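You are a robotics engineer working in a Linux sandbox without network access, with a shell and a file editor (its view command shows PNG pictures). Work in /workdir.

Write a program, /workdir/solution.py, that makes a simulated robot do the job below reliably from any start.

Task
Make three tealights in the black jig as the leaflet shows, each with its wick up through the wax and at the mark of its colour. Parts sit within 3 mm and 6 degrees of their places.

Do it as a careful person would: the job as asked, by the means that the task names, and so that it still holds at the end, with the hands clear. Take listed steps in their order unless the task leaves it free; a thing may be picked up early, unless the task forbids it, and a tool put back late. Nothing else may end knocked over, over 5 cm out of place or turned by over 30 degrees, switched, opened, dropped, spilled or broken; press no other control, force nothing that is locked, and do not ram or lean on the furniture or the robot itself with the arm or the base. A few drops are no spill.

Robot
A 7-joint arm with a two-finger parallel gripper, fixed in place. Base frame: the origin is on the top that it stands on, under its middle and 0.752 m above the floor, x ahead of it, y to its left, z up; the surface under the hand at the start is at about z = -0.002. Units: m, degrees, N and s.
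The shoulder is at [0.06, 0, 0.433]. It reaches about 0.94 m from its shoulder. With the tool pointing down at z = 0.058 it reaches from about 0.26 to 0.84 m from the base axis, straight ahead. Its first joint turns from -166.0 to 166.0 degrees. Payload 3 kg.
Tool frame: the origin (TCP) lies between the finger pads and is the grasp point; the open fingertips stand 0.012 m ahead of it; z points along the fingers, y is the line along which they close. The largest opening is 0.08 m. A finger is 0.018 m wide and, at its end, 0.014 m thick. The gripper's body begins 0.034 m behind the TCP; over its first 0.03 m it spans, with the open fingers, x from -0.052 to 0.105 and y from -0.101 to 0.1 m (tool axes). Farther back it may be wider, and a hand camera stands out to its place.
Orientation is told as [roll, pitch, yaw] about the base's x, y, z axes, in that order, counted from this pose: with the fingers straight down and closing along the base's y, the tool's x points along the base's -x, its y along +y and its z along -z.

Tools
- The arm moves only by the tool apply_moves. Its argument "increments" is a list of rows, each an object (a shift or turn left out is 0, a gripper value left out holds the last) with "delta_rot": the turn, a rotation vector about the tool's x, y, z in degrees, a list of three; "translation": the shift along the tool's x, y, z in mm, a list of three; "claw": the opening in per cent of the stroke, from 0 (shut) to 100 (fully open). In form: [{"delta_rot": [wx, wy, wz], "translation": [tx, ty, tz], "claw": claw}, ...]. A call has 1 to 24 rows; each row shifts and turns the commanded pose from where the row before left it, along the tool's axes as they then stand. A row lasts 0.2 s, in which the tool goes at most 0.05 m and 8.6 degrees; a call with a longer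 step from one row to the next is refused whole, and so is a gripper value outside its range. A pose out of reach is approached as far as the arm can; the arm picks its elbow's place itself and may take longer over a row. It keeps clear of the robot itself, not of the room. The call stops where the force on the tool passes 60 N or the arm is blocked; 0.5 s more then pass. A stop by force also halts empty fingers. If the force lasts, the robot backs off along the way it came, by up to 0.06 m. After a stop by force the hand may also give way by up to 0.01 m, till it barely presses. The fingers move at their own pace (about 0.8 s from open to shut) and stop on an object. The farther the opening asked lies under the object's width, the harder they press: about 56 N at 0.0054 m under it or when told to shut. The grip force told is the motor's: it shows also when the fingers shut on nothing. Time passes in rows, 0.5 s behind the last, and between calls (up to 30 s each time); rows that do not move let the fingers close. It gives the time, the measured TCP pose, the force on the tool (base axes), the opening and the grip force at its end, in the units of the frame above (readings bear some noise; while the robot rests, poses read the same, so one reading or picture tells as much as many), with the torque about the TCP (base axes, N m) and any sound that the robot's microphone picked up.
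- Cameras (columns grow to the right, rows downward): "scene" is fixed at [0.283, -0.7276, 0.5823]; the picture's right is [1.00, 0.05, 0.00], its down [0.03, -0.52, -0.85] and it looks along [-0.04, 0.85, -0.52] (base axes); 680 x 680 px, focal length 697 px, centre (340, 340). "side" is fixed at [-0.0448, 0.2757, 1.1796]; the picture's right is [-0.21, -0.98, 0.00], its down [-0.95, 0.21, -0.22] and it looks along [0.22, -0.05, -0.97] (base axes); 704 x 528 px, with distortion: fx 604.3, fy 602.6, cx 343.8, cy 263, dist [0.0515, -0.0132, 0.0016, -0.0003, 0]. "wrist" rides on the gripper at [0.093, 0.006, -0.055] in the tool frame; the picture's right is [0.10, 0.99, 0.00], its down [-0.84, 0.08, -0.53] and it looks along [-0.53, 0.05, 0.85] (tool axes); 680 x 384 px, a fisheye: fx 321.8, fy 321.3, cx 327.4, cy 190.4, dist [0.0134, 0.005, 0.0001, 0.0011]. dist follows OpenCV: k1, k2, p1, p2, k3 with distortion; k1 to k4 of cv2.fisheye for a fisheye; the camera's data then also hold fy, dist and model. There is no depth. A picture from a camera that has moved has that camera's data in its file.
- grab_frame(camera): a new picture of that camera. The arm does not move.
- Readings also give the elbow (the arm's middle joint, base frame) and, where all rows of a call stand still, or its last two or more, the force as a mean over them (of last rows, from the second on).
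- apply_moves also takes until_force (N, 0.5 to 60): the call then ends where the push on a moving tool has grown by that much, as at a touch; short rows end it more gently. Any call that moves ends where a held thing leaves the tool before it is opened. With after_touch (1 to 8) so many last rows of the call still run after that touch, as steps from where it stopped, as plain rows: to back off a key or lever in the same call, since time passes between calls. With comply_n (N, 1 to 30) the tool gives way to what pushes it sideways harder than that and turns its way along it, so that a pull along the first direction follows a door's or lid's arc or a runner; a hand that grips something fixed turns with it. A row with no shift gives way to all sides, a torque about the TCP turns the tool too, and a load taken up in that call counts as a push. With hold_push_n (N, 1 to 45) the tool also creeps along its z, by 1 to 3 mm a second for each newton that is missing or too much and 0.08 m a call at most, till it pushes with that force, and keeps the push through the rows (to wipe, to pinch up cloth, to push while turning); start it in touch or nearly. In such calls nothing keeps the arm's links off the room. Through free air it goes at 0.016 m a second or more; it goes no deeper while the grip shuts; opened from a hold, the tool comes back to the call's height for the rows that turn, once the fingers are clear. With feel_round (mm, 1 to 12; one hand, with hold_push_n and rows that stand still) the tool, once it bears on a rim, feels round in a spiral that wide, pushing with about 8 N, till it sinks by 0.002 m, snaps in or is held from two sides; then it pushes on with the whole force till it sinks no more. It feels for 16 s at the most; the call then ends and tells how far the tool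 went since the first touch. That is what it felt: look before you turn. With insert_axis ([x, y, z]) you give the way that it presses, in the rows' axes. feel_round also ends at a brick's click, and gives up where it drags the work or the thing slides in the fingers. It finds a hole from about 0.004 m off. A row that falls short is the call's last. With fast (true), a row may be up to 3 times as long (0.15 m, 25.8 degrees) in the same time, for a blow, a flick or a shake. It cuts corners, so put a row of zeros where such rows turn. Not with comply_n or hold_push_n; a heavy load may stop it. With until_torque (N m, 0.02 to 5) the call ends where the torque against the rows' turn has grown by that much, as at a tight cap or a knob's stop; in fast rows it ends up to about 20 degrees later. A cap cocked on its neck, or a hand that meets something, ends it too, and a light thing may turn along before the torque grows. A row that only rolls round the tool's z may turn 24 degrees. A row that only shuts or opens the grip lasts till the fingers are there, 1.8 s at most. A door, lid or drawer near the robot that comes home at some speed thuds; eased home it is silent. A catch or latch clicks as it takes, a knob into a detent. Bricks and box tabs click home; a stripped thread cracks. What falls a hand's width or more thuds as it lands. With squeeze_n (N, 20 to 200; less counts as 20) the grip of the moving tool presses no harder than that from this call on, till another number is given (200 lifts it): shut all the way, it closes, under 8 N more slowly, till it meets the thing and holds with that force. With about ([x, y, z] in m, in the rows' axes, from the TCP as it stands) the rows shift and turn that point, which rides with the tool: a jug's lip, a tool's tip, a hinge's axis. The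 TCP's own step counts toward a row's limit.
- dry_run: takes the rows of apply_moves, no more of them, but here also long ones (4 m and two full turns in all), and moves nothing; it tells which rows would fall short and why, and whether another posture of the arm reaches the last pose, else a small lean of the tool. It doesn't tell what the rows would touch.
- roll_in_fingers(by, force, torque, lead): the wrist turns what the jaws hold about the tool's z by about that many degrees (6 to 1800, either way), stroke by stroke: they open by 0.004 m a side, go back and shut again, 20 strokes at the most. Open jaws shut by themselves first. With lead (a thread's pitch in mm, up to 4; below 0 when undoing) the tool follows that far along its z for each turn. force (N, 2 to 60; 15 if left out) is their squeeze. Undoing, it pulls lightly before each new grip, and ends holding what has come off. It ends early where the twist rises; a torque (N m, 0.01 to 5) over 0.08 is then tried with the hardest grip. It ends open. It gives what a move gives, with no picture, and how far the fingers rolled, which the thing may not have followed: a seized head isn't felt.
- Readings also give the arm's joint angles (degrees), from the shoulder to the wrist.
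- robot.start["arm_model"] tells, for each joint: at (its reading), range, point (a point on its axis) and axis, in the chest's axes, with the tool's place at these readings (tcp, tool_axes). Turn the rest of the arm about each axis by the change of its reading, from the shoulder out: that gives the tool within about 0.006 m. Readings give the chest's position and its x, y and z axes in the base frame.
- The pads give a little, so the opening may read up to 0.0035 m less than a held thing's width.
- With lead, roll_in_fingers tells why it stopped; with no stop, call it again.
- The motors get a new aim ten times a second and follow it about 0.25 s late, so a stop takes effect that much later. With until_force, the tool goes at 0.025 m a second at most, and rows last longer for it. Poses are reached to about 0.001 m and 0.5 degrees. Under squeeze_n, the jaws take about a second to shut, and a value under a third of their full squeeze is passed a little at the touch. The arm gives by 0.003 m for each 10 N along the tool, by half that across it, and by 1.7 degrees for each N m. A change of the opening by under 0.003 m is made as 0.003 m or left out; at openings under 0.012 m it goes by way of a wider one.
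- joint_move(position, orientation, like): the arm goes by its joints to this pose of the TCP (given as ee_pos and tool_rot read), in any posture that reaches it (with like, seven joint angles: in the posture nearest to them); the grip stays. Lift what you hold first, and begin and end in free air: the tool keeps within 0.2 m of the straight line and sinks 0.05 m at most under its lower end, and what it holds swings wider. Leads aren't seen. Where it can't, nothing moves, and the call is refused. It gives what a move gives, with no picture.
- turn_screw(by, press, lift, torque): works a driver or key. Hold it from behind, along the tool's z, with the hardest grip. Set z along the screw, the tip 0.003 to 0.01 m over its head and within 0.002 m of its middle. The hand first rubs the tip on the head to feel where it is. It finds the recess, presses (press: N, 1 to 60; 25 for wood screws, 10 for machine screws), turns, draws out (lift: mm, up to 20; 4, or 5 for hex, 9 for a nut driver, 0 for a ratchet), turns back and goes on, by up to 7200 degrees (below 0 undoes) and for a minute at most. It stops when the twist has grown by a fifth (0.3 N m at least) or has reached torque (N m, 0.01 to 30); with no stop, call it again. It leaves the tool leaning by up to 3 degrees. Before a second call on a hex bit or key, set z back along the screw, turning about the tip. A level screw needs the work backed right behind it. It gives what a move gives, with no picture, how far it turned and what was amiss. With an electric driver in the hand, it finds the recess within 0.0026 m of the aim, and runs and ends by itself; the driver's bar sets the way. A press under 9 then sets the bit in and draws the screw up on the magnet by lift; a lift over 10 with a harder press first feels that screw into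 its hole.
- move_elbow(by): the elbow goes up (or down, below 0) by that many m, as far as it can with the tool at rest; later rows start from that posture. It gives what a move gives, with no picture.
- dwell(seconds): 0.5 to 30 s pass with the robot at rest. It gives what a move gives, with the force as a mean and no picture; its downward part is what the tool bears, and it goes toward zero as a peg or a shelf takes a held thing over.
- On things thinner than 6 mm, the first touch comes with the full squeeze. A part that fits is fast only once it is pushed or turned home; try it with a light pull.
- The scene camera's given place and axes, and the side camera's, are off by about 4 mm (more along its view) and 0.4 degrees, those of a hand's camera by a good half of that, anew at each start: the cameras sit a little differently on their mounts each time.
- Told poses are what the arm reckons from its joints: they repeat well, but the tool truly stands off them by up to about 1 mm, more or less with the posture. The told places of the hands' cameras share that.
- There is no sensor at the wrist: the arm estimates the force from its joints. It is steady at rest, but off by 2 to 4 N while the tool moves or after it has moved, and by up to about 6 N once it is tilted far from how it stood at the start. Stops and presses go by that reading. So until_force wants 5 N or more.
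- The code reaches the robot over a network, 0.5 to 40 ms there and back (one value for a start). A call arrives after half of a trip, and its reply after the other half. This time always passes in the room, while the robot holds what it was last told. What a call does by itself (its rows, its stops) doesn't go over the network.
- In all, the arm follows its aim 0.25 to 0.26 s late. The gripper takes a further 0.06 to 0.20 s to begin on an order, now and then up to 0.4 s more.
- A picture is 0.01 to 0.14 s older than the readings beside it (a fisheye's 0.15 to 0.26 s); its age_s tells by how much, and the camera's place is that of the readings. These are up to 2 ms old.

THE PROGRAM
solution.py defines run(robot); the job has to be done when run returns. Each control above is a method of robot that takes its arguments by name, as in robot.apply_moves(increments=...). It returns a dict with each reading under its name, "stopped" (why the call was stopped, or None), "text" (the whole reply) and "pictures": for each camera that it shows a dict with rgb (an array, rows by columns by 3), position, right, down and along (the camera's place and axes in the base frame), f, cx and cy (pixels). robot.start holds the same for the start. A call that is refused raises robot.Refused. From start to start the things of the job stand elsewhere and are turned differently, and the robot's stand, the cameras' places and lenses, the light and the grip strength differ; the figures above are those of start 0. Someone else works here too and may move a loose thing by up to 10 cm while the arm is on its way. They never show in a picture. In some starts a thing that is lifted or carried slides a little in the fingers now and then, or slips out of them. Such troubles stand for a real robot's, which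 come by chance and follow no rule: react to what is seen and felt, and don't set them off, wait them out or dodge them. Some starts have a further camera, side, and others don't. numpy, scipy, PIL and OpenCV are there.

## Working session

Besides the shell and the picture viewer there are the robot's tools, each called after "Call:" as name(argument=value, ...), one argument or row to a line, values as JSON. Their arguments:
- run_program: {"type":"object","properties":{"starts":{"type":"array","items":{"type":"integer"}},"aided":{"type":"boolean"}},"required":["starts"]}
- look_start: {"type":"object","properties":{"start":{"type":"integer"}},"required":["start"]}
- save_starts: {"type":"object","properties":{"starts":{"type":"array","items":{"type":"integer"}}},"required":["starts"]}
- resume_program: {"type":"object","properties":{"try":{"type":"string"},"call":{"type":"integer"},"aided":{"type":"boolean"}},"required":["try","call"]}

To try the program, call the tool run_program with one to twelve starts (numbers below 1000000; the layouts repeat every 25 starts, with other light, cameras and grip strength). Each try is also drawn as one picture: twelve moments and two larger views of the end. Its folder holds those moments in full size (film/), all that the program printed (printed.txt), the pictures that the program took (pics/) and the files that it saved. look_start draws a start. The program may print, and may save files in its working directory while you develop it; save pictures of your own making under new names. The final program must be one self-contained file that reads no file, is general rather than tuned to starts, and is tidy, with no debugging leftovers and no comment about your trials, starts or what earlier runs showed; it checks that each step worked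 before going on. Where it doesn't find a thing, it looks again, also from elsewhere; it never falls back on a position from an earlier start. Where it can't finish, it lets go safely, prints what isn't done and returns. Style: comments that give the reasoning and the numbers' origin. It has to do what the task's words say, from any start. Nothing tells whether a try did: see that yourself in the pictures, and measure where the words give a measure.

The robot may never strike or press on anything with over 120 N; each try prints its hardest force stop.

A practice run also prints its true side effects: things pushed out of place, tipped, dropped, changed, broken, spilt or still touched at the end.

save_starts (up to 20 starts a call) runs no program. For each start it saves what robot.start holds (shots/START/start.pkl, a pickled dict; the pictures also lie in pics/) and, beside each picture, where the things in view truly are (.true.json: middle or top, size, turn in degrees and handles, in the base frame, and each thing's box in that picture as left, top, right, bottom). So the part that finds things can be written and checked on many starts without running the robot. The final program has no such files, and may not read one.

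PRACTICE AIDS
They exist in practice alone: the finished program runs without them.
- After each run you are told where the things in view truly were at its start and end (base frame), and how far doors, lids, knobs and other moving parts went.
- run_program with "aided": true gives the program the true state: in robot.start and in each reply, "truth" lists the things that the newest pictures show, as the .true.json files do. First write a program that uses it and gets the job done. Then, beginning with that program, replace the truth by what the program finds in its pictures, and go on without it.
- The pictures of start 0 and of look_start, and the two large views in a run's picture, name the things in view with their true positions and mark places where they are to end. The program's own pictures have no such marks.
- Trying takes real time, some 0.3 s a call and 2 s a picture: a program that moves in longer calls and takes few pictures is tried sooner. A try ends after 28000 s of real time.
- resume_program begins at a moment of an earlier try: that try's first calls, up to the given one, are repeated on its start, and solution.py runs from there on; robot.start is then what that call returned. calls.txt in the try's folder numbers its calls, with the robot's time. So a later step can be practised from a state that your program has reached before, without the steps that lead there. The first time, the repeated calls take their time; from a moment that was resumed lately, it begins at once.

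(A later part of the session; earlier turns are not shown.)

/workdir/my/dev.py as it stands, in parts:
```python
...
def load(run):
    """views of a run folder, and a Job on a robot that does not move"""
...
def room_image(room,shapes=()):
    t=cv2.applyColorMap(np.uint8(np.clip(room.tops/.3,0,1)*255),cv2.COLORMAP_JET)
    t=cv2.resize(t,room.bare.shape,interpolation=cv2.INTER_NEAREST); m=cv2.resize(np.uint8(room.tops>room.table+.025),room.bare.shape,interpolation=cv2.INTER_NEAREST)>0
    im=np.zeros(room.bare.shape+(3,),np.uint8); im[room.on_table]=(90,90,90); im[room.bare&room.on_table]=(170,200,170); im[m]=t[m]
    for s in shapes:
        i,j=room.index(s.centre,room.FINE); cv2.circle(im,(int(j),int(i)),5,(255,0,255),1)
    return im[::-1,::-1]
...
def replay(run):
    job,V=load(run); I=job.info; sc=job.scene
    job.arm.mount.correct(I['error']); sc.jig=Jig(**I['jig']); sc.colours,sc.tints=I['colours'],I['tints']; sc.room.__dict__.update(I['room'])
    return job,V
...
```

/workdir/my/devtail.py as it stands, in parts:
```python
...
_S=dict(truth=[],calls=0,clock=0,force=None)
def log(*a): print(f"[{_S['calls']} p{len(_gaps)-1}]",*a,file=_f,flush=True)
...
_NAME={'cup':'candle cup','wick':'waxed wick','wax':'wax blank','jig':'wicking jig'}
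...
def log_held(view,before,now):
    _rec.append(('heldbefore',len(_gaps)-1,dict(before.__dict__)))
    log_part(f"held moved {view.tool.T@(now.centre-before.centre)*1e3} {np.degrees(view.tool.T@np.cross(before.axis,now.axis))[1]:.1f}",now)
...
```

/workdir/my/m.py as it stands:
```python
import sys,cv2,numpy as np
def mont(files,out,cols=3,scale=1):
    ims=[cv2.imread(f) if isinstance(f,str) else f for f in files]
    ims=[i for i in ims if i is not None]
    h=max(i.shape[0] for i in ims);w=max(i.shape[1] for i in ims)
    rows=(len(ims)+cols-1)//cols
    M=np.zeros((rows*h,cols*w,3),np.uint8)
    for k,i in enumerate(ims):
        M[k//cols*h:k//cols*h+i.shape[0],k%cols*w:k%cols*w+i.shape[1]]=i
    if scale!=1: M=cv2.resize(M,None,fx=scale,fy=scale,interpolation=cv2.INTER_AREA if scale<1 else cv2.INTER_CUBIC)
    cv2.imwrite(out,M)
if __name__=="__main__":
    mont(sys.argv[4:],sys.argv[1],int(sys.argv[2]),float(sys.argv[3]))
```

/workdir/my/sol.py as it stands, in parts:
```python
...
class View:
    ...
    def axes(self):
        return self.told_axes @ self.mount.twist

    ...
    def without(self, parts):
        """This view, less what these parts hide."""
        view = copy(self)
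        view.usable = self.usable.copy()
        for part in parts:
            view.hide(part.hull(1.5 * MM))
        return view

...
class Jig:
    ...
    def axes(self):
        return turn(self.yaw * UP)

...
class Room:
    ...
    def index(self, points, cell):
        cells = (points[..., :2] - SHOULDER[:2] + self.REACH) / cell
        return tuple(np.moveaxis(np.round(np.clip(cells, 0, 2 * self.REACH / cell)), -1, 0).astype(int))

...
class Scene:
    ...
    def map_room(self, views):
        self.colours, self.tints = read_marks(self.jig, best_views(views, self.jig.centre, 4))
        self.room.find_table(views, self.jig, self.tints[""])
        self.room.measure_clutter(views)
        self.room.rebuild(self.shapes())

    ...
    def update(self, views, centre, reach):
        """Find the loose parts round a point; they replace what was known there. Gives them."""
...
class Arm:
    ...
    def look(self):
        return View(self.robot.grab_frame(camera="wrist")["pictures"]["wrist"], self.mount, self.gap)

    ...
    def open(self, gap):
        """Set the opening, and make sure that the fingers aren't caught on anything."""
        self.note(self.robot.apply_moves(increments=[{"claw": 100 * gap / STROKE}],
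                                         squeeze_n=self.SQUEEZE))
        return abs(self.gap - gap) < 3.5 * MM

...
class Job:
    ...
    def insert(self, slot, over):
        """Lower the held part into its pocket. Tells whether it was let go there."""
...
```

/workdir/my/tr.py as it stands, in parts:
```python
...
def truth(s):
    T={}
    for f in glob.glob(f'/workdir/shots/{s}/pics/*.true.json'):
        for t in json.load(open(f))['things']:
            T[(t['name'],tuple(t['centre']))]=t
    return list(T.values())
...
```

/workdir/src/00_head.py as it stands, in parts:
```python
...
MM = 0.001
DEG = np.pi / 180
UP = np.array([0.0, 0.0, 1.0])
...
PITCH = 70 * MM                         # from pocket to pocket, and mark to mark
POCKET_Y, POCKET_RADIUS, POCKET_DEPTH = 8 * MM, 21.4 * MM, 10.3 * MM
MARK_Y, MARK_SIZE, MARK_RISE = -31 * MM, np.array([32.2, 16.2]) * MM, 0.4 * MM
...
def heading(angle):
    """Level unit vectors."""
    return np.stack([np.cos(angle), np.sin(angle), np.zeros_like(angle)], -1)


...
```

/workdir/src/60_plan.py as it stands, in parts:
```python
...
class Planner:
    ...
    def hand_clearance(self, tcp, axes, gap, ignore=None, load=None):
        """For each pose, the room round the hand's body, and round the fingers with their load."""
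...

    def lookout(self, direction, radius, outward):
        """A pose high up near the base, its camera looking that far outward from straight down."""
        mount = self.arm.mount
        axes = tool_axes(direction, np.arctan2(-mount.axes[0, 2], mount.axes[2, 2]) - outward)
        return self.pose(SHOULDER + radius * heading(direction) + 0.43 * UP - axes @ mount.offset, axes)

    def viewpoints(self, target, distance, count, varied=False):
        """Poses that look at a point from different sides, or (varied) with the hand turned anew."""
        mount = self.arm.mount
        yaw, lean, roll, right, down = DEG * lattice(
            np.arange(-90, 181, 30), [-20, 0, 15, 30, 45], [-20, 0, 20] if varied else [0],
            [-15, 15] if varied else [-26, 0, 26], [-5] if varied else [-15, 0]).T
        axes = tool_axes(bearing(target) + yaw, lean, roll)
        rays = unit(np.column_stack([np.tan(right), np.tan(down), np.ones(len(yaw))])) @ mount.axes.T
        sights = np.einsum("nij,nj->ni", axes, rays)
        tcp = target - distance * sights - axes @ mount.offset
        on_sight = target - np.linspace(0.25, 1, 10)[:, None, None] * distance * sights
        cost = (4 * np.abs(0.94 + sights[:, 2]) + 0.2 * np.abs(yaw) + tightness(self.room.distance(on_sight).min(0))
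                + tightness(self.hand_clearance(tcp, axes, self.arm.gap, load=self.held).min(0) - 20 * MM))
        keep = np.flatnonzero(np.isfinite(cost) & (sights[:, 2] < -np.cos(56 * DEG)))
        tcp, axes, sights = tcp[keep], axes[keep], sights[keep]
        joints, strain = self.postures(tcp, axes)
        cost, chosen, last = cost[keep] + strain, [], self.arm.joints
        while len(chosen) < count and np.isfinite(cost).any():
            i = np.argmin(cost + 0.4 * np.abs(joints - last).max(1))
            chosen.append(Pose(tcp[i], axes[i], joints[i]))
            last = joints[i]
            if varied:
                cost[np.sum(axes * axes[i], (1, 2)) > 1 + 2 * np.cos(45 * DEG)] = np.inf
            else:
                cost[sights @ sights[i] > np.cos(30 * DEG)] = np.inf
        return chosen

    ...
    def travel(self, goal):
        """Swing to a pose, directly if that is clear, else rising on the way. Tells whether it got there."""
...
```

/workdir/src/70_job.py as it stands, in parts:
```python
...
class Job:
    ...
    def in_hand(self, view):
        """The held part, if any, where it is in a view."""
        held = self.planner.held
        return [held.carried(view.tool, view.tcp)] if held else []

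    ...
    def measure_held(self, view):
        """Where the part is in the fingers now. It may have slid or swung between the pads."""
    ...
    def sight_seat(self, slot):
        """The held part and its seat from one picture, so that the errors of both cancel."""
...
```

```bash
cd /workdir && cat src/70_job.py && cat my/devtail.py && cat my/lg.sh && cat my/dev.py && cat my/show.py
```

```text
# ---------------------------------------------------------------------------------
# The job
# ---------------------------------------------------------------------------------

class Job:
    TRIES = 8  # for each part; standing one up takes one or two

    def __init__(self, robot):
        self.arm, self.scene = Arm(robot), Scene()
        self.planner = Planner(self.arm, self.scene)
        self.last_seen = self.arm.tcp  # where a search for a lost part begins
        self.unchecked = set()         # pockets that were given a part which may not sit right

    # Looking

    def in_hand(self, view):
        """The held part, if any, where it is in a view."""
        held = self.planner.held
        return [held.carried(view.tool, view.tcp)] if held else []

    def look_round(self, target, distance, count, varied=False):
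        """Views of a point from several sides; from farther off if there is no room near it."""
        if not self.planner.held and self.arm.gap > 3 * MM:
            self.arm.shut()  # open fingers hide much
        views = []
        for factor in (1, 1.35, 1.8):
            for pose in self.planner.viewpoints(target, factor * distance, count - len(views), varied):
                if self.travel(pose):
                    view = self.arm.look()
                    views.append(view.without(self.in_hand(view)))
            if len(views) >= min(count, 3):
                break
        return views

    def sweep(self):
        """Look outward and downward all round, high over the clutter and close to the base."""
        step, first, last = 22 * DEG, -6, 4  # the pole stands beyond the last step
        here = int(np.clip(round(bearing(self.arm.tcp) / step), first, last))
        stops = ([(k, 0.25, 42 * DEG) for k in range(here, last + 1)]
                 + [(k, 0.22, 4 * DEG) for k in range(last, first - 1, -1)]
                 + [(k, 0.25, 42 * DEG) for k in range(first, here + 1)])
        views = []
        for k, radius, outward in stops:
            pose = self.planner.lookout(k * step, radius, outward)
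            if pose and self.arm.swing(pose.tcp, pose.axes, pose.joints):
                views.append(self.arm.look())
        return views

    def survey(self):
        """Find the jig, calibrate the camera on it, map the room and find the parts roughly."""
        scene = self.scene
        self.arm.shut()
        wide = self.sweep()
        scene.jig = find_jig(wide) or find_jig(wide := self.sweep())
        if not scene.jig:
            raise Trouble("the jig is nowhere to be seen")
        scene.map_room(wide)
        # Turning the hand tells the camera's errors from the jig's; two distances give the scale.
        close = (self.look_round(scene.jig.centre, 0.27, 4, varied=True)
                 + self.look_round(scene.jig.centre, 0.15, 6, varied=True))
        scene.jig = fit(find_jig(close) or scene.jig, close, [0.01] * 3 + [0.05, 0.05],
                        (9, 6, 4, 3, 2, 1.5), [2 * MM, 2 * MM, 4 * MM] + [0.25 * DEG] * 3)
        log("jig", scene.jig.centre * 1e3, scene.jig.scale, scene.jig.match, self.arm.mount.error * 1e3, len(close))
        scene.map_room(wide)
        scene.update(wide + close, SHOULDER, 0.9)

    def follow_jig(self, views):
        """Measure the jig again, and look for it from higher up if it has been moved."""
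        scene = self.scene
        for distance in (0.25, 0.35, None):
            if len(views) >= 2:
                clear = [view.without(sum(scene.seated, [])) for view in views]
                jig = fit(scene.jig, clear, [3 * MM, 3 * MM, MM, 0.05, 0], (7, 5, 3, 2, 1.5))
                if jig.match > 0.55:
                    return scene.move_jig(jig)
            if distance:
                views = self.look_round(scene.jig.centre, distance, 3)
                if jig := find_jig(views):
                    scene.move_jig(Jig(np.array([*jig.centre[:2], scene.jig.centre[2]]),
                                       jig.yaw, scene.jig.scale))
        raise Trouble("the jig is lost")

    def locate(self, seat):
        """A loose part for a seat, freshly measured from close by."""
        scene, room = self.scene, self.scene.room

        def wanted(parts):
            return [p for p in parts if (p.kind, p.colour) == (seat.kind, seat.colour)]

        places = level_grid(np.array([*self.last_seen[:2], room.table]), 1.6, 0.18).reshape(-1, 3)
        places = places[room.on_table[room.index(places, room.FINE)] & (room.distance(places + 0.06 * UP) > 0)
                        & (np.linalg.norm(places - SHOULDER, axis=1) < 0.9)]
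        places = sorted(places, key=lambda place: np.linalg.norm(place - self.last_seen))
        for _ in range(len(places) + 12):
            if rough := max(wanted(scene.loose), key=scene.belief, default=None):
                found = scene.update(self.look_round(rough.centre, 0.18, 3), rough.centre, 0.14)
                for part in wanted(found):
                    if scene.belief(part) > scene.SURE and np.linalg.norm(part.centre - rough.centre) < 0.04:
                        return part
            elif places:
                place = places.pop(0)
                scene.update(self.look_round(place, 0.28, 3), place, 0.2)
        raise Trouble(f"no {seat.colour} {seat.kind} was found")

    def measure_held(self, view):
        """Where the part is in the fingers now. It may have slid or swung between the pads."""
        before = self.in_hand(view)[0]
        x, y, z = view.tool.T
        swing = np.cross(y, before.axis)
        spread = block_diag(np.array([x, 0.5 * y, z]) * MM, 1.5 * DEG * swing)
        fits = [fit(before.varied(np.concatenate([drop * MM * UP, angle * DEG * swing])), [view], spread)
                for drop, angle in lattice([0, -4, -8], [0, -12, 12])]
        now = max(fits, key=lambda part: part.evidence * (1.15 if part is fits[0] else 1))
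        self.planner.held = now.carried(view.tool.T, -view.tool.T @ view.tcp)
        log_held(view, before, now)
        return now

    def check(self, slot, count):
        """Look at a pocket that should hold that many parts. Gives one that sits wrong, if any."""
        scene = self.scene
        before = scene.jig.centre
        views = self.look_round(scene.jig.pocket(slot), 0.16, 3)
        self.follow_jig(views)
        if np.linalg.norm(scene.jig.centre - before) > 10 * MM:
            views = self.look_round(scene.jig.pocket(slot), 0.16, 3)
        if len(views) < 2:
            raise Trouble("the jig can't be looked at")
        return scene.read_pocket(slot, count, views)

    # Handling

    def travel(self, pose):
        arrived = self.planner.travel(pose)
        self.feel_grip()
        return arrived

    def feel_grip(self):
        """Make sure that the fingers still hold what they should."""
        held = self.planner.held
        if held and not 0.3 * MM < self.arm.gap > held.width - 4 * MM:
            self.planner.held, self.last_seen = None, self.arm.tcp
            raise Trouble(f"the {held.kind} slipped out of the fingers")

    def pick(self, part, seat):
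        arm, scene = self.arm, self.scene
        self.last_seen = part.centre
        over = self.planner.grip(part, seat, scene.free_spots(part.kind))
        log_pose("grip", part, over)
        if not self.travel(over):
            raise Trouble(f"the {part.kind} can't be reached")
        arm.open(part.width + SPARE)
        seen = fit(part, [arm.look()], [1.5 * MM, 1.5 * MM, 0.5 * MM, 0, 0, 0], (8, 5, 3, 2, 1.5))
        log_part("pre", seen)
        if seen.match < 0.3 or np.linalg.norm(seen.centre - part.centre) > 4 * MM:
            raise Trouble(f"the {part.kind} has been moved")
        goal = over.tcp - HOVER * UP + seen.centre - part.centre
        if arm.slide(goal + (GRIP_DEPTH[part.kind] + 3 * MM) * UP):
            arm.slide(goal, 1.5 * MM)
        if np.linalg.norm(arm.tcp - goal) > 3 * MM:
            arm.rise(HOVER)
            raise Trouble(f"the fingers met something on their way to the {part.kind}")
        arm.shut()
        log("gap", arm.gap * 1e3, part.width * 1e3, (arm.tcp - goal) * 1e3)
        if not max(0.3 * MM, part.width - 4 * MM) < arm.gap < part.width + 2 * MM:
            self.let_go(part.width)
            raise Trouble(f"the fingers missed the {part.kind}")
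        self.planner.held = in_fingers(seen, arm.tcp, arm.axes)
        scene.loose = [other for other in scene.loose if other is not part]
        arm.rise(HOVER)
        self.feel_grip()
        self.measure_held(arm.look())

    def let_go(self, width):
        arm = self.arm
        self.planner.held, self.last_seen = None, arm.tcp
        if not arm.open(width + SPARE):
            arm.open(arm.gap - 4 * MM)  # they spread against something, and mustn't lift it
        arm.rise(HOVER)

    def sight_seat(self, slot):
        """The held part and its seat from one picture, so that the errors of both cancel."""
        scene, view = self.scene, self.arm.look()
        part = self.measure_held(view)
        view = view.without([part])
        jig = scene.jig_in(view)
        log("sight jig", (jig.centre - scene.jig.centre) * 1e3, round(jig.match, 2))
        if jig.match < 0.45:
            self.follow_jig([])
            raise Trouble("the jig has been moved")
        seat = scene.seat(part.kind, slot, jig)
        if part.kind != "cup":
            expected = scene.seat("cup", slot, jig)
            cup = fit(expected, [view], [0.5 * MM, 0.5 * MM, 0, 0, 0, 0], (4, 2.5, 1.5))
            log("sight cup", (cup.centre - expected.centre) * 1e3, round(cup.match, 2))
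            seat.centre += cup.centre - expected.centre
        return part, seat

    def insert(self, slot, over):
        """Lower the held part into its pocket. Tells whether it was let go there."""
        arm, scene = self.arm, self.scene
        log_pose("insert", None, over)
        if not self.travel(over):
            raise Trouble("the jig can't be reached")
        part, seat = self.sight_seat(slot)
        if part.tilt > 2.5 * DEG or np.linalg.norm((part.foot - seat.foot)[:2]) > 6 * MM:
            return False
        # The first thing to pass is the wick's tip, the cup's rim or the pocket's edge.
        entry = max([seat.mouth[0][2]] + [other.top[2] for other in scene.seated[slot]]) - seat.foot[2]
        arm.slide(arm.tcp + seat.foot - part.foot + (entry + 9 * MM) * UP)
        part, seat = self.sight_seat(slot)
        seated = arm.tcp + seat.foot - part.foot
        release = self.planner.release_height(self.planner.held, seat)
        for height in (entry + 5 * MM, entry + 2 * MM, seat.mouth[0][2] - seat.foot[2] + MM, release):
            arrived = arm.slide(seated + height * UP, 1.5 * MM)
            log("down", round(height * 1e3, 1), (arm.tcp - seated - height * UP) * 1e3, arrived)
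            if not arrived:
                break
        self.feel_grip()
        if arm.tcp[2] > seated[2] + release + 3 * MM:
            arm.rise(over.tcp[2] - arm.tcp[2])
            return False
        log_look(self, "before release", part.kind, slot)
        self.let_go(part.width)
        return True

    def set_down(self):
        """Stand the held part on a free spot."""
        arm, held = self.arm, self.planner.held
        over = self.planner.setting_down(held, self.scene.free_spots(held.kind))
        log_pose("stage", None, over)
        if not over or not self.travel(over):
            raise Trouble(f"there is no room to set the {held.kind} down")
        arm.slide(over.tcp - (HOVER - 8 * MM) * UP)
        arm.slide(over.tcp - (HOVER + MM) * UP, MM)
        part = held.carried(arm.axes, arm.tcp)
        self.let_go(held.width)
        self.scene.loose.append(replace(part, match=1.0, evidence=1.0))

    def advance(self, slot):
        """One try at getting the next part into a pocket, or the look that confirms it."""
        scene, planner = self.scene, self.planner
        count, misplaced = len(scene.seated[slot]), None
        if slot in self.unchecked:
            misplaced = self.check(slot, count + 1)
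            if not misplaced:
                self.unchecked.discard(slot)
            if len(scene.seated[slot]) != count:
                return
        if not planner.held:
            seat = scene.seat(KINDS[count], slot)
            self.pick(misplaced or self.locate(seat), seat)
            self.unchecked.discard(slot)
        for _ in range(4):
            over = planner.insertion(planner.held, scene.seat(KINDS[count], slot))
            if over and self.insert(slot, over):
                self.unchecked.add(slot)
                return
        self.set_down()

    def work(self):
        self.survey()
        for count in range(len(KINDS)):
            for slot in range(3):
                for _ in range(self.TRIES):
                    if len(self.scene.seated[slot]) != count:
                        break
                    try:
                        log("== advance", KINDS[count], slot)
                        self.advance(slot)
                    except Trouble as trouble:
                        log("TROUBLE", trouble)
                if self.planner.held:
                    self.set_down()

    def withdraw(self):
        self.travel(self.planner.lookout(bearing(self.scene.jig.centre), 0.3, 20 * DEG))
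        self.arm.open(STROKE)


def run(robot):
    job = Job(robot)
    try:
        job.work()
    except Trouble as trouble:
        print(f"Stopped: {trouble}.")
    job.withdraw()
    print([len(stack) for stack in job.scene.seated])

import time as _time, traceback as _tb, pickle as _pk
_f=open('log.txt','w')
np.set_printoptions(linewidth=200,suppress=True,precision=1)
_S=dict(truth=[],calls=0,clock=0,force=None)
def log(*a): print(f"[{_S['calls']} p{len(_gaps)-1}]",*a,file=_f,flush=True)
_gaps=[];_truths=[];_rec=[]
_NAME={'cup':'candle cup','wick':'waxed wick','wax':'wax blank','jig':'wicking jig'}
def _true(kind,c):
    T=[t for t in _S['truth'] if t['name'].endswith(_NAME[kind])]
    if not T: return ''
    t=min(T,key=lambda t:np.linalg.norm(t['centre']-c))
    return f"ERR {(c-t['centre'])*1e3} true tilt {t['tilt']}"
def log_part(tag,p):
    log(tag,p.colour,p.kind,p.centre*1e3,f"tilt {p.tilt/DEG:.1f} m{p.match:.2f} ev{p.evidence*1e3:.0f}",_true(p.kind,p.centre))
    _rec.append((tag,len(_gaps)-1,dict(p.__dict__)))
def log_held(view,before,now):
    _rec.append(('heldbefore',len(_gaps)-1,dict(before.__dict__)))
    log_part(f"held moved {view.tool.T@(now.centre-before.centre)*1e3} {np.degrees(view.tool.T@np.cross(before.axis,now.axis))[1]:.1f}",now)
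def log_pose(tag,p,pose):
    if p: log_part(tag,p)
    if pose: log(tag,'pose',pose.tcp*1e3,Rotation.from_matrix(pose.axes@TOOL_DOWN).as_euler('ZYX',degrees=True),np.degrees(pose.joints).round(),f'cost {pose.cost:.2f}')
def log_look(job,tag,kind,slot): pass
_look=Arm.look
def _l(self):
    v=_look(self); v.number=len(_gaps); _gaps.append(self.gap); _truths.append(_S['truth']); return v
Arm.look=_l
_update=Scene.update
def _u(self,views,centre,reach):
    k=_update(self,views,centre,reach)
    log('update',centre*1e3,reach,[v.number for v in views][-3:])
    for p in k[:14]: log_part(f'    b{self.belief(p)*1e3:.0f}',p)
    return k
Scene.update=_u
class _Spy:
    def __init__(s,r): s._r=r; s.start=r.start; s.Refused=r.Refused
    def __getattr__(s,n):
        def call(**k):
            try: r=getattr(s._r,n)(**k)
            except s.Refused as e: log('REFUSED',n,e,k if n=='joint_move' else ''); raise
            _S['calls']+=1
            if _S['calls']>800: raise RuntimeError('dev abort calls')
            if n=='grab_frame': _S['truth']=r.get('truth',[])
            if r.get('stopped'): log('STOPPED',n,r['stopped'],r.get('contact_force'))
            for key in r:
                if 'sound' in key or 'hear' in key: log('SOUND',key,r[key])
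            return r
        return call
_adv=Job.advance; _tries={}
def _a(self,slot):
    k=slot,len(self.scene.seated[slot]); _tries[k]=_tries.get(k,0)+1
    if _tries[k]>5: raise RuntimeError('dev abort')
    return _adv(self,slot)
Job.advance=_a
_init=Job.__init__
def _i(self,robot): _init(self,robot); _S['job']=self
Job.__init__=_i
_run=run
def run(robot):
    t=_time.process_time()
    try: _run(_Spy(robot))
    except Exception: log(_tb.format_exc()); print('CRASH',_tb.format_exc()[-200:])
    log('cpu',_time.process_time()-t)
    d=dict(robot.start); d['pictures']={'wrist':{k:v for k,v in d['pictures']['wrist'].items() if k!='rgb'}}
    sc=_S['job'].scene
    _pk.dump(dict(gaps=_gaps,start=d,truths=_truths,rec=_rec,error=_S['job'].arm.mount.error,jig=sc.jig and sc.jig.__dict__,colours=sc.colours,tints=sc.tints,
        room={k:v for k,v in sc.room.__dict__.items() if k!='field'}),open('info.pkl','wb'))
# usage: lg.sh run [pattern]
sed -e 's/the force on the tool changed.*tool got/force/' -e 's/STOPPED apply_moves stopped in/STOP/' -e 's/true tilt/tt/' -e 's/  */ /g' -e 's/\[ /[/g' -e 's/ \]/]/g' /workdir/runs/$1/log.txt | grep -E "${2:-.}"
import glob,json,os,sys,time,pickle,re
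import numpy as np,cv2
sys.path.insert(0,'/workdir/my')
from m import mont
import tr
np.set_printoptions(linewidth=200,suppress=True,precision=3)
src=''.join(open(f).read() for f in sorted(glob.glob('/workdir/src/*.py')))
if 'PLATE =' not in src: src+='\nPLATE=np.array([[-.2,-.135,.068],[.15,.217,.102]])\n'
open('/workdir/my/sol.py','w').write(src)
import sol
from sol import *
def truth(s):
    T={}
    for k in [s%25,s%25+25]:
        for t in tr.truth(k): T.setdefault((t['name'],round(t['centre'][0]*100+.05),round(t['centre'][1]*100+.05)),t)
    return list(T.values())
def mount_of(d):
    R=Rotation.from_euler('xyz',d['tool_rot'],degrees=True).as_matrix()@TOOL_DOWN
    return Mount(d['pictures']['wrist'],np.array(d['ee_pos']),R)
def old_views(s,tag='r1'):
    m=mount_of(tr.start(s))
    return [View(l['pic'],m,.08) for l in pickle.load(open(f'/workdir/runs/005_start{s}/log.pkl','rb')) if l['tag'] in tag]
def draw(view,shapes,centre=None,w=50,k=4,mask=True):
    im=view.rgb[...,::-1].copy()
    if mask: im[view.usable==0]=im[view.usable==0]*[1,.7,.7]
    c=np.array([0,0]);size=(680*k,384*k)
    if centre is not None: c=np.round(view.project(centre)).astype(int)-w; size=(2*w*k,2*w*k)
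    im=cv2.warpAffine(im,np.array([[k,0,-c[0]*k],[0,k,-c[1]*k]],float),size,flags=cv2.INTER_CUBIC)
    for s in shapes:
        px,n,h,wt=view.trace(s.outline(view.place))
        for p in px[wt>0]: cv2.circle(im,tuple(int(a) for a in np.round((p-c)*k)),1 if k>1 else 0,(255,0,255),-1)
    return im

class FakeRobot:
    Refused=KeyError
    def __init__(s,start): s.start=start
def load(run):
    """views of a run folder, and a Job on a robot that does not move"""
    d=glob.glob(f'/workdir/runs/{run}')[0]
    info=pickle.load(open(d+'/info.pkl','rb'))
    job=Job(FakeRobot(info['start']))
    views=[]
    for f,g in zip(sorted(glob.glob(d+'/pics/*_wrist.png'),key=lambda f:int(os.path.basename(f).split('_')[0]))[1:],info['gaps']):
        views.append((f,g))
    job.info=info
    return job,Lazy(views,job.arm.mount)
class Lazy:
    def __init__(s,L,m): s.L,s.m=L,m
    def __len__(s): return len(s.L)
    def __getitem__(s,i):
        if isinstance(i,slice): return [s[k] for k in range(len(s.L))[i]]
        f,g=s.L[i]
        p=json.load(open(f[:-3]+'json')); p={k:np.array(v) if isinstance(v,list) else v for k,v in p.items()}
        p['rgb']=cv2.imread(f)[...,::-1]
        v=View(p,s.m,g); v.number=i; return v
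def room_image(room,shapes=()):
    t=cv2.applyColorMap(np.uint8(np.clip(room.tops/.3,0,1)*255),cv2.COLORMAP_JET)
    t=cv2.resize(t,room.bare.shape,interpolation=cv2.INTER_NEAREST); m=cv2.resize(np.uint8(room.tops>room.table+.025),room.bare.shape,interpolation=cv2.INTER_NEAREST)>0
    im=np.zeros(room.bare.shape+(3,),np.uint8); im[room.on_table]=(90,90,90); im[room.bare&room.on_table]=(170,200,170); im[m]=t[m]
    for s in shapes:
        i,j=room.index(s.centre,room.FINE); cv2.circle(im,(int(j),int(i)),5,(255,0,255),1)
    return im[::-1,::-1]
KIND={'steel candle cup':'cup','waxed wick':'wick','red wax blank':'wax','yellow wax blank':'wax','green wax blank':'wax'}
def true_parts(s,scale):
    return [(Part(KIND[t['name']],np.array(t['centre']),UP,scale,t['name'].split()[0] if 'blank' in t['name'] else ''),t) for t in tr.truth(s) if t['name'] in KIND]
for _n in ('log','log_part','log_held','log_pose','log_look'): setattr(sol,_n,lambda *a:None)
def replay(run):
    job,V=load(run); I=job.info; sc=job.scene
    job.arm.mount.correct(I['error']); sc.jig=Jig(**I['jig']); sc.colours,sc.tints=I['colours'],I['tints']; sc.room.__dict__.update(I['room'])
    return job,V
NAME={'cup':'candle cup','wick':'waxed wick','wax':'wax blank','jig':'wicking jig'}
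def true_at(job,n,kind,c):
    return min([t for t in job.info['truths'][n] if t['name'].endswith(NAME[kind])],key=lambda t:np.linalg.norm(t['centre']-c),default=None)
from dev import *
# usage: show.py run n1 n2 ... : the last part recorded at or after each picture
job,V=replay(sys.argv[1]); ims=[]
W=int(os.environ.get('W',55))
for n in map(int,sys.argv[2:]):
    R=[r for r in job.info['rec'] if r[1]>=n and not r[0].startswith(' ')]; R=[r for r in R if r[1]==R[0][1]]
    p=Part(**R[-1][2]); v=V[n]
    im=cv2.resize(draw(v,[p],p.centre,W,4,False),(330,330),interpolation=cv2.INTER_AREA); cv2.putText(im,str(n),(2,14),0,.5,(0,255,255)); ims.append(im)
while len(ims)%4 and len(ims)>4: ims.append(ims[0]*0)
cv2.imwrite('a.png',np.vstack([np.hstack(ims[i:i+4]) for i in range(0,len(ims),4)]))
```

```bash
cd /workdir && ls runs | tr '\n' ' ' && sh my/lg.sh 009_start21 'check|TROUBLE|STOP|REFUSED|stage|==|jig ' | cut -c1-170 | head -90
```

```text
003_start0 004_start3 005_start0 005_start1 005_start10 005_start16 005_start2 005_start21 005_start6 006_start27 006_start38 006_start41 006_start46 007_start27 007_start38 007_start41 007_start46 008_start21 008_start3 009_start21 009_start3 [68 p32] jig [393.9 358.5 20.] 1.04607067234673 0.8831246601563543 [1.9 0.2 -0.8 -1. 0.4 -1.5] 10
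[68 p32] == advance cup 0
[85 p38] sight jig [0.1 -0.1 0.2] 0.81
[87 p39] sight jig [0.4 0.1 0.5] 0.8
[93 p39] == advance cup 0
[100 p42] check 0 off [0.1 0.3 0.6] cup [333.2 399.7 22.] tilt 0.1 m0.89 ev84 ERR [0.2 -0.3 -1.] tt 0
[100 p42] == advance cup 1
[116 p48] sight jig [-0.2 -0.3 -0.] 0.87
[118 p49] sight jig [0.4 0.3 0.6] 0.87
[122 p49] STOP row 8: force [1.2, 0.6, 4.0]
[124 p49] == advance cup 1
[131 p52] check 1 off [0.4 -0.2 0.4] cup [398.3 365. 22.2] tilt 0.3 m0.92 ev88 ERR [-0.7 -0. -0.8] tt 0
[131 p52] == advance cup 2
[158 p59] TROUBLE the cup has been moved
[158 p59] == advance cup 2
[183 p68] sight jig [0.2 0.6 0.3] 0.82
[185 p69] sight jig [-0.4 -0.2 0.2] 0.81
[189 p69] STOP row 7: force [0.8, 3.4, 1.9]
[192 p70] sight jig [-0. 0.5 0.3] 0.85
[194 p71] sight jig [0.4 0.6 0.1] 0.83
[200 p71] == advance cup 2
[208 p74] check 2 off [-0.5 -0. 0.8] cup [462.4 331.6 22.6] tilt 0.5 m0.89 ev84 ERR [-0.6 -0.4 -0.4] tt 0
[208 p74] == advance wick 0
[224 p80] sight jig [-0. 0.3 -0.] 0.9
[226 p81] sight jig [0.6 1.1 0.6] 0.91
[230 p81] STOP row 18: force [-0.2, -0.2, 2.0]
[232 p81] == advance wick 0
[240 p84] check 0 off [0.1 0.4 0.7] cup [333.3 399.6 22.2] tilt 0.1 m0.89 ev83 ERR [0.3 -0.4 -0.8] tt 0
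[240 p84] check 0 off [0.1 0.5 1.3] wick [333.4 400.1 31.7] tilt 1.0 m0.51 ev22 ERR [0.4 -0.9 -0.3] tt 0
[240 p84] == advance wick 1
[256 p90] sight jig [-0.8 -0.6 0.4] 0.85
[258 p91] sight jig [-0.2 0.4 0.5] 0.89
[264 p91] == advance wick 1
[271 p94] check 1 off [0.5 -0.2 0.5] cup [398.8 364.9 22.4] tilt 0.2 m0.90 ev87 ERR [-0.2 -0.1 -0.6] tt 0
[271 p94] check 1 off [-0.5 -0.1 1.9] wick [398.3 364.8 32.6] tilt 1.6 m0.57 ev28 ERR [0.3 -0.2 0.6] tt 0
[271 p94] == advance wick 2
[286 p99] stage pose [360.4 355.9 91.6] [-150. -45. 0.] [41. 46. 5. 105. 8. 73. -170.] cost 1.76
[293 p99] == advance wick 2
[310 p105] sight jig [-0.3 0.6 -0.2] 0.89
[312 p106] sight jig [-0. 0.9 0.4] 0.88
[318 p106] == advance wick 2
[326 p109] check 2 off [-0.4 0. 0.6] cup [462.5 332. 22.4] tilt 0.2 m0.88 ev83 ERR [-0.5 0. -0.6] tt 0
[326 p109] check 2 off [-0.4 -0.2 0.9] wick [462.1 331.8 31.5] tilt 1.7 m0.56 ev26 ERR [0.1 0.8 -0.5] tt 0
[326 p109] == advance wax 0
[342 p115] sight jig [-0.6 1.1 0.3] 0.9
[344 p116] sight jig [0.2 0.5 0.2] 0.91
[350 p116] == advance wax 0
[358 p119] check 0 off [0.2 0.3 -1.1] cup [332.7 399.8 21.1] tilt 0.4 m0.72 ev61 ERR [-0.3 -0.2 -1.9] tt 0
[358 p119] check 0 off [-0.1 0.3 1.9] wick [332.6 400.2 32.9] tilt 0.5 m0.84 ev15 ERR [-0.4 0.2 0.9] tt 0
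[358 p119] check 0 off [0. 0. 2.1] red wax [332.8 399.9 23.7] tilt 0.9 m0.73 ev47 ERR [-1.2 -0.1 -0.3] tt 0
[358 p119] == advance wax 1
[375 p125] sight jig [0.5 0.1 0.1] 0.88
[377 p126] sight jig [0.2 0. -0.8] 0.89
[383 p126] == advance wax 1
[390 p129] check 1 off [0.3 -0.1 1.6] cup [398.2 365.5 23.4] tilt 1.9 m0.72 ev64 ERR [0.2 0.5 0.4] tt 0
[390 p129] check 1 off [-0.5 0.2 3.] wick [397.7 365.2 33.6] tilt 1.0 m0.75 ev13 ERR [-0.3 0.2 1.6] tt 0
[390 p129] == advance wax 2
[409 p135] sight jig [0.2 0.1 -0.3] 0.86
[411 p136] sight jig [-0.1 -0. -0.2] 0.88
[417 p136] == advance wax 2
[425 p139] check 2 off [-0.6 -0.2 1.5] cup [462.6 332.2 23.5] tilt 0.7 m0.82 ev75 ERR [-0.4 0.2 0.5] tt 0
[425 p139] check 2 off [-1. -0. 3.3] wick [461.6 332. 34.1] tilt 0.4 m0.77 ev13 ERR [-0.4 1. 2.1] tt 0
```

```bash
cd /workdir && cat my/tr.py && python3 - <<'E'
import sys; sys.path.insert(0,'/workdir/my')
import tr, numpy as np
for s in range(25):
    T={}
    for k in (s,s+25):
        try:
            for t in tr.truth(k): T.setdefault((t['name'],round(t['centre'][0]*20),round(t['centre'][1]*20)),t) if k==s else None
        except Exception as e: pass
    out=[]
    for t in T.values():
        if not any(w in t['name'] for w in ('cup','wick','blank','board')) or 'jig' in t['name']:
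            c=np.array(t['centre']); out.append(f"{t['name'].split()[-1]}:{np.hypot(c[0]-.06,c[1]):.2f}@{np.degrees(np.arctan2(c[1],c[0]-.06)):.0f}")
    print(s,' '.join(out))
E
```

```text
import json,glob,pickle,numpy as np
def truth(s):
    T={}
    for f in glob.glob(f'/workdir/shots/{s}/pics/*.true.json'):
        for t in json.load(open(f))['things']:
            T[(t['name'],tuple(t['centre']))]=t
    return list(T.values())
def start(s): return pickle.load(open(f'/workdir/shots/{s}/start.pkl','rb'))
0 jig:0.29@45 leaflet:0.53@-11
1 jig:0.47@39 half:0.43@72
2 jig:0.49@73 leaflet:0.50@11 t-shirt:0.69@46
3 jig:0.46@21
4 jig:0.30@-46 t-shirt:0.52@-43
5 jig:0.35@40 t-shirt:0.61@36
6 jig:0.51@63 leaflet:0.50@10 t-shirt:0.72@43
7 jig:0.46@58 leaflet:0.49@-4 t-shirt:0.66@36
8 jig:0.30@-0 t-shirt:0.60@-14 half:0.79@10
9 jig:0.40@20 leaflet:0.51@-44 t-shirt:0.68@-9
10 jig:0.41@49 t-shirt:0.63@35
11 jig:0.40@-5 t-shirt:0.61@-18 leaflet:0.55@-58
12 jig:0.30@30 t-shirt:0.56@27 half:0.80@54 half:0.75@71
13 jig:0.42@15
14 jig:0.23@32 half:0.67@32 half:0.55@89 t-shirt:0.54@14
15 jig:0.54@60 t-shirt:0.70@43
16 jig:0.25@-61 t-shirt:0.53@-41 leaflet:0.63@-83
17 jig:0.39@59 leaflet:0.51@3 t-shirt:0.65@41
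18 jig:0.45@59
19 jig:0.46@20 leaflet:0.54@-34 t-shirt:0.70@-1
20 jig:0.42@56
21 jig:0.49@47 half:0.47@80
22 jig:0.36@38
23 jig:0.28@-22 t-shirt:0.52@-26
24 jig:0.50@58 leaflet:0.52@8 t-shirt:0.71@35
```

```bash
cd /workdir/my && cat > t1.py <<'E'
from dev import *
ims=[]
for run in ('009_start21','009_start3'):
    job,V=replay(run)
    T={}
    for tt in job.info['truths'][:33]:
        for t in tt: T.setdefault((t['name'],round(t['centre'][0]*30),round(t['centre'][1]*30)),t)
    for t in T.values():
        if not any(w in t['name'] for w in ('cup','wick','blank')): print(run,t['name'],np.round(t['centre'],3),t.get('size'))
    class S: pass
    sh=[]
    for t in T.values():
        s=S(); s.centre=np.array(t['centre']); sh.append(s)
    ims.append(room_image(job.scene.room,sh))
cv2.imwrite('a.png',cv2.resize(np.hstack(ims),None,fx=.7,fy=.7,interpolation=cv2.INTER_AREA))
E
python3 t1.py; ls ../runs/009_start21; grep -i -A6 "side effect" ../runs/009_start21/*.txt | head
```

```text
009_start21 mould half [0.142 0.46  0.048] [0.027, 0.049, 0.107]
009_start21 tealight leaflet [0.594 0.071 0.127] [0.42, 0.193, 0.265]
009_start21 mould leaflet [ 0.516 -0.608  0.577] [0.42, 0.193, 0.265]
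009_start21 yellow t-shirt [0.637 0.412 0.04 ] None
009_start3 tealight leaflet [ 0.546 -0.241  0.13 ] [0.42, 0.193, 0.265]
009_start3 mould leaflet [ 0.118 -0.764  0.58 ] [0.42, 0.193, 0.265]
009_start3 yellow t-shirt [0.781 0.019 0.043] None
calls.txt
film
film.png
info.pkl
log.txt
pics
printed.txt
solution.py
```

View /workdir/my/a.png

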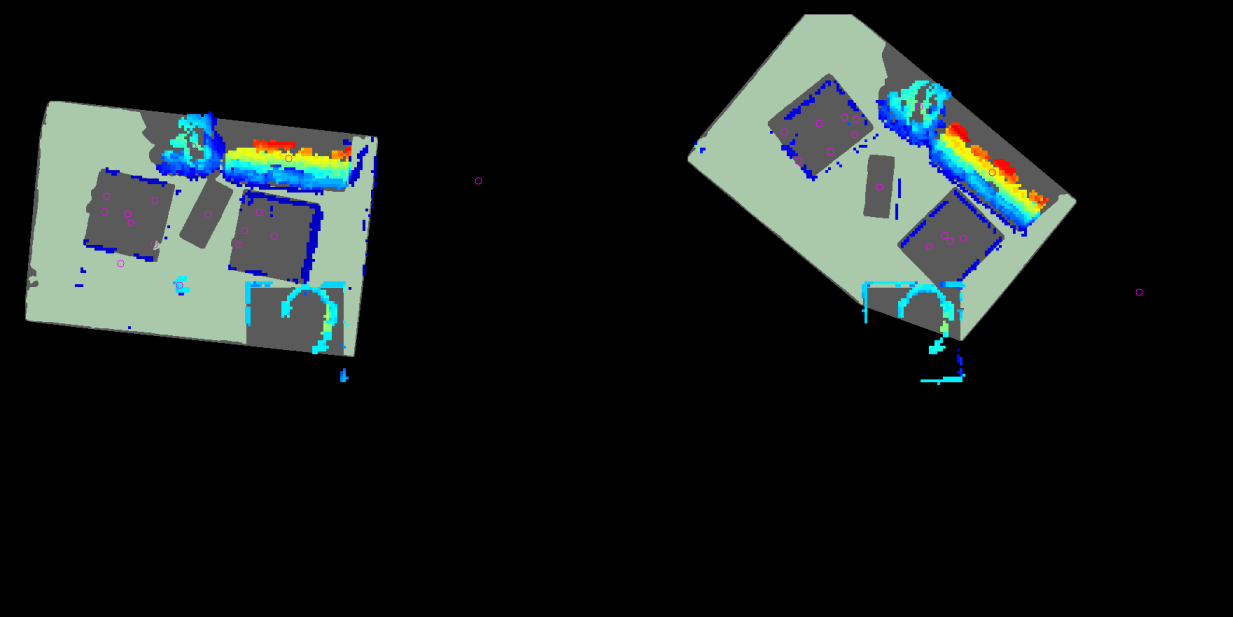

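```bash
cd /workdir && python3 - <<'E'
import re
def sub(f,a,b,n=1):
    s=open(f).read(); assert s.count(a)>=1,(f,a); open(f,'w').write(s.replace(a,b) if n==0 else s.replace(a,b,n))
open('my/ed.py','w').write('''def sub(f,a,b):
    f='/workdir/'+f; s=open(f).read(); assert s.count(a)==1,(f,s.count(a),a); open(f,'w').write(s.replace(a,b))
def between(f,a,b,new):
    f='/workdir/'+f; s=open(f).read(); i=s.index(a); j=s.index(b,i+1) if b else len(s); open(f,'w').write(s[:i]+new+s[j:])
''')
import sys; sys.path.insert(0,'my')
from ed import *
sub('src/60_plan.py','''    def lookout(self, direction, radius, outward):
        """A pose high up near the base, its camera looking that far outward from straight down."""''','''    def lookout(self, direction, radius, outward, height=0.43):
        """A pose over all the clutter, its camera looking that far outward from straight down."""''')
sub('src/60_plan.py','radius * heading(direction) + 0.43 * UP','radius * heading(direction) + height * UP')
sub('src/60_plan.py','4 * np.abs(0.94 + sights[:, 2])','4 * np.abs(np.cos(30 * DEG) + sights[:, 2])')
sub('src/60_plan.py','''                cost[sights @ sights[i] > np.cos(30 * DEG)] = np.inf
''','''                apart = np.arccos(np.clip(sights @ sights[i], -1, 1))
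                cost += np.where(apart < 25 * DEG, np.inf, 3 * np.maximum(50 * DEG - apart, 0))
''')
sub('src/00_head.py','21.4 * MM, 10.3 * MM','21.4 * MM, 10 * MM')
sub('src/70_job.py','''    def survey(self):''','''    def sweep_outskirts(self):
        """Look down on the far side of the table: shiny things there show from close by only."""
        views = []
        for direction in np.arange(-132, 125, 8) * DEG:
            pose = self.planner.lookout(direction, 0.52, 22 * DEG, 0.39)
            if (pose and self.planner.hand_clearance(pose.tcp[None], pose.axes[None], 0).min() > 20 * MM
                    and self.travel(pose)):
                views.append(self.arm.look())
        return views

    def survey(self):''')
sub('src/70_job.py','''        scene.map_room(wide)
        scene.update(''','''        wide += self.sweep_outskirts()
        scene.map_room(wide)
        scene.update(''')
sub('src/70_job.py','''block_diag(np.array([x, 0.5 * y, z]) * MM, 1.5 * DEG * swing)''','''block_diag(np.eye(3) * MM, 1.5 * DEG * swing)''')
sub('src/70_job.py','''        x, y, z = view.tool.T
        swing = np.cross(y, before.axis)''','''        swing = np.cross(view.tool[:, 1], before.axis)''')
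sub('src/70_job.py','''key=lambda part: part.evidence * (1.15 if part is fits[0] else 1))''','''key=lambda part: part.evidence * (1.25 if part is fits[0] else 1))''')
between('src/70_job.py','    def sight_seat','        view = view.without([part])','''    def sight_seat(self, slot, view):
        """The held part and its seat as the same picture has them, so that its errors cancel."""
        scene, part = self.scene, self.in_hand(view)[0]
''')
sub('src/70_job.py','''        part, seat = self.sight_seat(slot)
        if part.tilt''','''        self.measure_held(view := arm.look())
        part, seat = self.sight_seat(slot, view)
        if part.tilt''')
sub('src/70_job.py','''        part, seat = self.sight_seat(slot)
        seated''','''        part, seat = self.sight_seat(slot, arm.look())
        log_true_held(self, "low")
        seated''')
sub('src/70_job.py','''        log_held(view, before, now)
        return now
''','''        log_held(view, before, now)
        log_true_held(self, "")
''')
sub('my/devtail.py','''def log_look(job,tag,kind,slot): pass''','''def _near(kind,c): return min([t for t in _S['truth'] if t['name'].endswith(_NAME[kind])],key=lambda t:np.linalg.norm(t['centre']-c),default=None)
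def log_true_held(job,tag):
    t=_near(job.planner.held.kind,job.arm.tcp)
    if t: log('   inhand',tag,job.planner.held.kind,job.arm.axes.T@(t['centre']-job.arm.tcp)*1e3,'tt',t['tilt'],'clock',_S['clock'])
def log_look(job,tag,kind,slot):
    if _S['truth']: job.arm.look(); log_true_held(job,'release')''')
sub('my/devtail.py',"_S['calls']+=1","_S['calls']+=1; _S['clock']=r.get('clock',_S['clock'])")
sub('my/dev.py',"'log_look')","'log_look','log_true_held')")
E
sh my/lg.sh 009_start3 'check|TROUBLE|STOP|REFUSED|stage|==|jig ' | cut -c1-170 | tail -32; python3 -c "
import pickle;I=pickle.load(open('/workdir/runs/009_start21/info.pkl','rb'))
for t in I['truths'][-1]: print(t)"
```

```text
[354 p115] STOP row 5: force [-1.7, -0.7, 3.7]
[355 p116] sight jig [0.7 -0.2 0.3] 0.85
[356 p116] STOP row 4: force [-0.2, -1.2, 1.6]
[359 p117] sight jig [0.5 -0.4 0.2] 0.84
[360 p117] STOP row 6: force [0.7, -1.1, 1.7]
[361 p118] sight jig [0.4 -0.1 0.1] 0.84
[362 p118] STOP row 4: force [0.5, -0.7, 2.8]
[365 p119] sight jig [0.6 -0.1 0.8] 0.85
[366 p119] STOP row 6: force [0.1, -0.7, 2.1]
[367 p120] sight jig [0.4 -0.2 0.4] 0.85
[368 p120] STOP row 4: force [0.5, -0.6, 1.5]
[369 p120] stage pose [527.7 187.8 104.5] [-30. 0. 0.] [22. 31. 0. 133. -0. 15. 52.] cost 0.18
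[372 p120] STOP row 10: force [1.5, -0.6, 2.4]
[374 p120] == advance wick 0
[391 p126] sight jig [0.3 -0.7 0.2] 0.82
[392 p126] STOP row 5: force [0.5, -0.6, 0.6]
[393 p127] sight jig [0.2 -0.2 -0.5] 0.83
[394 p127] STOP row 4: force [0.9, -1.1, 1.3]
[397 p128] sight jig [0.5 -0.2 1.] 0.85
[398 p128] STOP row 6: force [-0.5, -0.9, 2.1]
[399 p129] sight jig [0.3 -0.2 -0.1] 0.84
[400 p129] STOP row 4: force [-1.5, -0.9, 1.5]
[403 p130] sight jig [0.5 -0. 0.1] 0.85
[404 p130] STOP row 5: force [0.5, -0.8, -0.1]
[405 p131] sight jig [0.5 -0.2 0.2] 0.83
[406 p131] STOP row 4: force [0.1, -0.1, -0.4]
[409 p132] sight jig [0.6 -0.1 0.4] 0.84
[410 p132] STOP row 5: force [0.8, -3.2, 1.9]
[411 p133] sight jig [0.3 -0.2 0.2] 0.81
[412 p133] STOP row 4: force [0.4, -2.1, 1.2]
[413 p133] stage pose [527.6 188.1 104.6] [-30. 0. 0.] [22. 31. 0. 133. -0. 15. 52.] cost 0.19
[418 p133] == advance wick 0
{'name': 'wicking jig', 'centre': [0.394, 0.358, 0.008], 'size': [0.23, 0.094, 0.026], 'yaw': -28.0, 'tilt': 0, 'foot_top_z': [-0.006, 0.021]}
{'name': 'steel candle cup', 'centre': [0.333, 0.4, 0.023], 'size': [0.041, 0.041, 0.025], 'yaw': 108.0, 'tilt': 0, 'foot_top_z': [0.01, 0.035]}
{'name': 'waxed wick', 'centre': [0.462, 0.331, 0.032], 'size': [0.016, 0.016, 0.042], 'yaw': 60.0, 'tilt': 0, 'foot_top_z': [0.012, 0.053]}
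{'name': 'red wax blank', 'centre': [0.334, 0.4, 0.024], 'size': [0.038, 0.038, 0.022], 'yaw': 76.0, 'tilt': 0, 'foot_top_z': [0.013, 0.035]}
{'name': 'steel candle cup', 'centre': [0.398, 0.365, 0.023], 'size': [0.041, 0.041, 0.025], 'yaw': 50.0, 'tilt': 0, 'foot_top_z': [0.01, 0.035]}
{'name': 'waxed wick', 'centre': [0.398, 0.365, 0.032], 'size': [0.016, 0.016, 0.042], 'yaw': 22.0, 'tilt': 0, 'foot_top_z': [0.012, 0.053]}
{'name': 'yellow wax blank', 'centre': [0.398, 0.365, 0.024], 'size': [0.038, 0.038, 0.022], 'yaw': 22.0, 'tilt': 0, 'foot_top_z': [0.013, 0.035]}
{'name': 'steel candle cup', 'centre': [0.463, 0.332, 0.023], 'size': [0.041, 0.041, 0.025], 'yaw': 126.0, 'tilt': 0, 'foot_top_z': [0.01, 0.035]}
{'name': 'waxed wick', 'centre': [0.333, 0.4, 0.032], 'size': [0.016, 0.016, 0.042], 'yaw': 131.0, 'tilt': 0, 'foot_top_z': [0.012, 0.053]}
{'name': 'green wax blank', 'centre': [0.462, 0.331, 0.024], 'size': [0.038, 0.038, 0.022], 'yaw': -171.0, 'tilt': 0, 'foot_top_z': [0.013, 0.035]}
{'name': 'yellow t-shirt', 'centre': [0.637, 0.412, 0.04], 'corners': [[0.546, 0.327, -0.001], [0.669, 0.29, 0.004], [0.734, 0.487, 0.063], [0.554, 0.523, 0.009]], 'top_z': 0.135, 'own_corners': [[0.545, 0.464, -0.004], [0.574, 0.443, -0.004], [0.536, 0.383, 0.025], [0.539, 0.397, -0.002]], 'lies_open': 0.12, 'neck': [0.693, 0.384, 0.073]}
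{'name': 'cup and wick board', 'centre': [0.398, 0.646, 0.0], 'size': [0.268, 0.285, 0.01], 'yaw': -103.0, 'tilt': 0, 'foot_top_z': [-0.006, 0.005]}
{'name': 'mould half', 'centre': [0.142, 0.46, 0.048], 'size': [0.027, 0.049, 0.107], 'yaw': 99.0, 'tilt': 0, 'foot_top_z': [-0.006, 0.102]}
{'name': 'wax blank board', 'centre': [0.317, 0.122, 0.0], 'size': [0.268, 0.285, 0.01], 'yaw': -101.0, 'tilt': 0, 'foot_top_z': [-0.006, 0.005]}
{'name': 'tealight leaflet', 'centre': [0.594, 0.071, 0.127], 'size': [0.42, 0.193, 0.265], 'yaw': -95.0, 'tilt': 0, 'foot_top_z': [-0.006, 0.26]}
```

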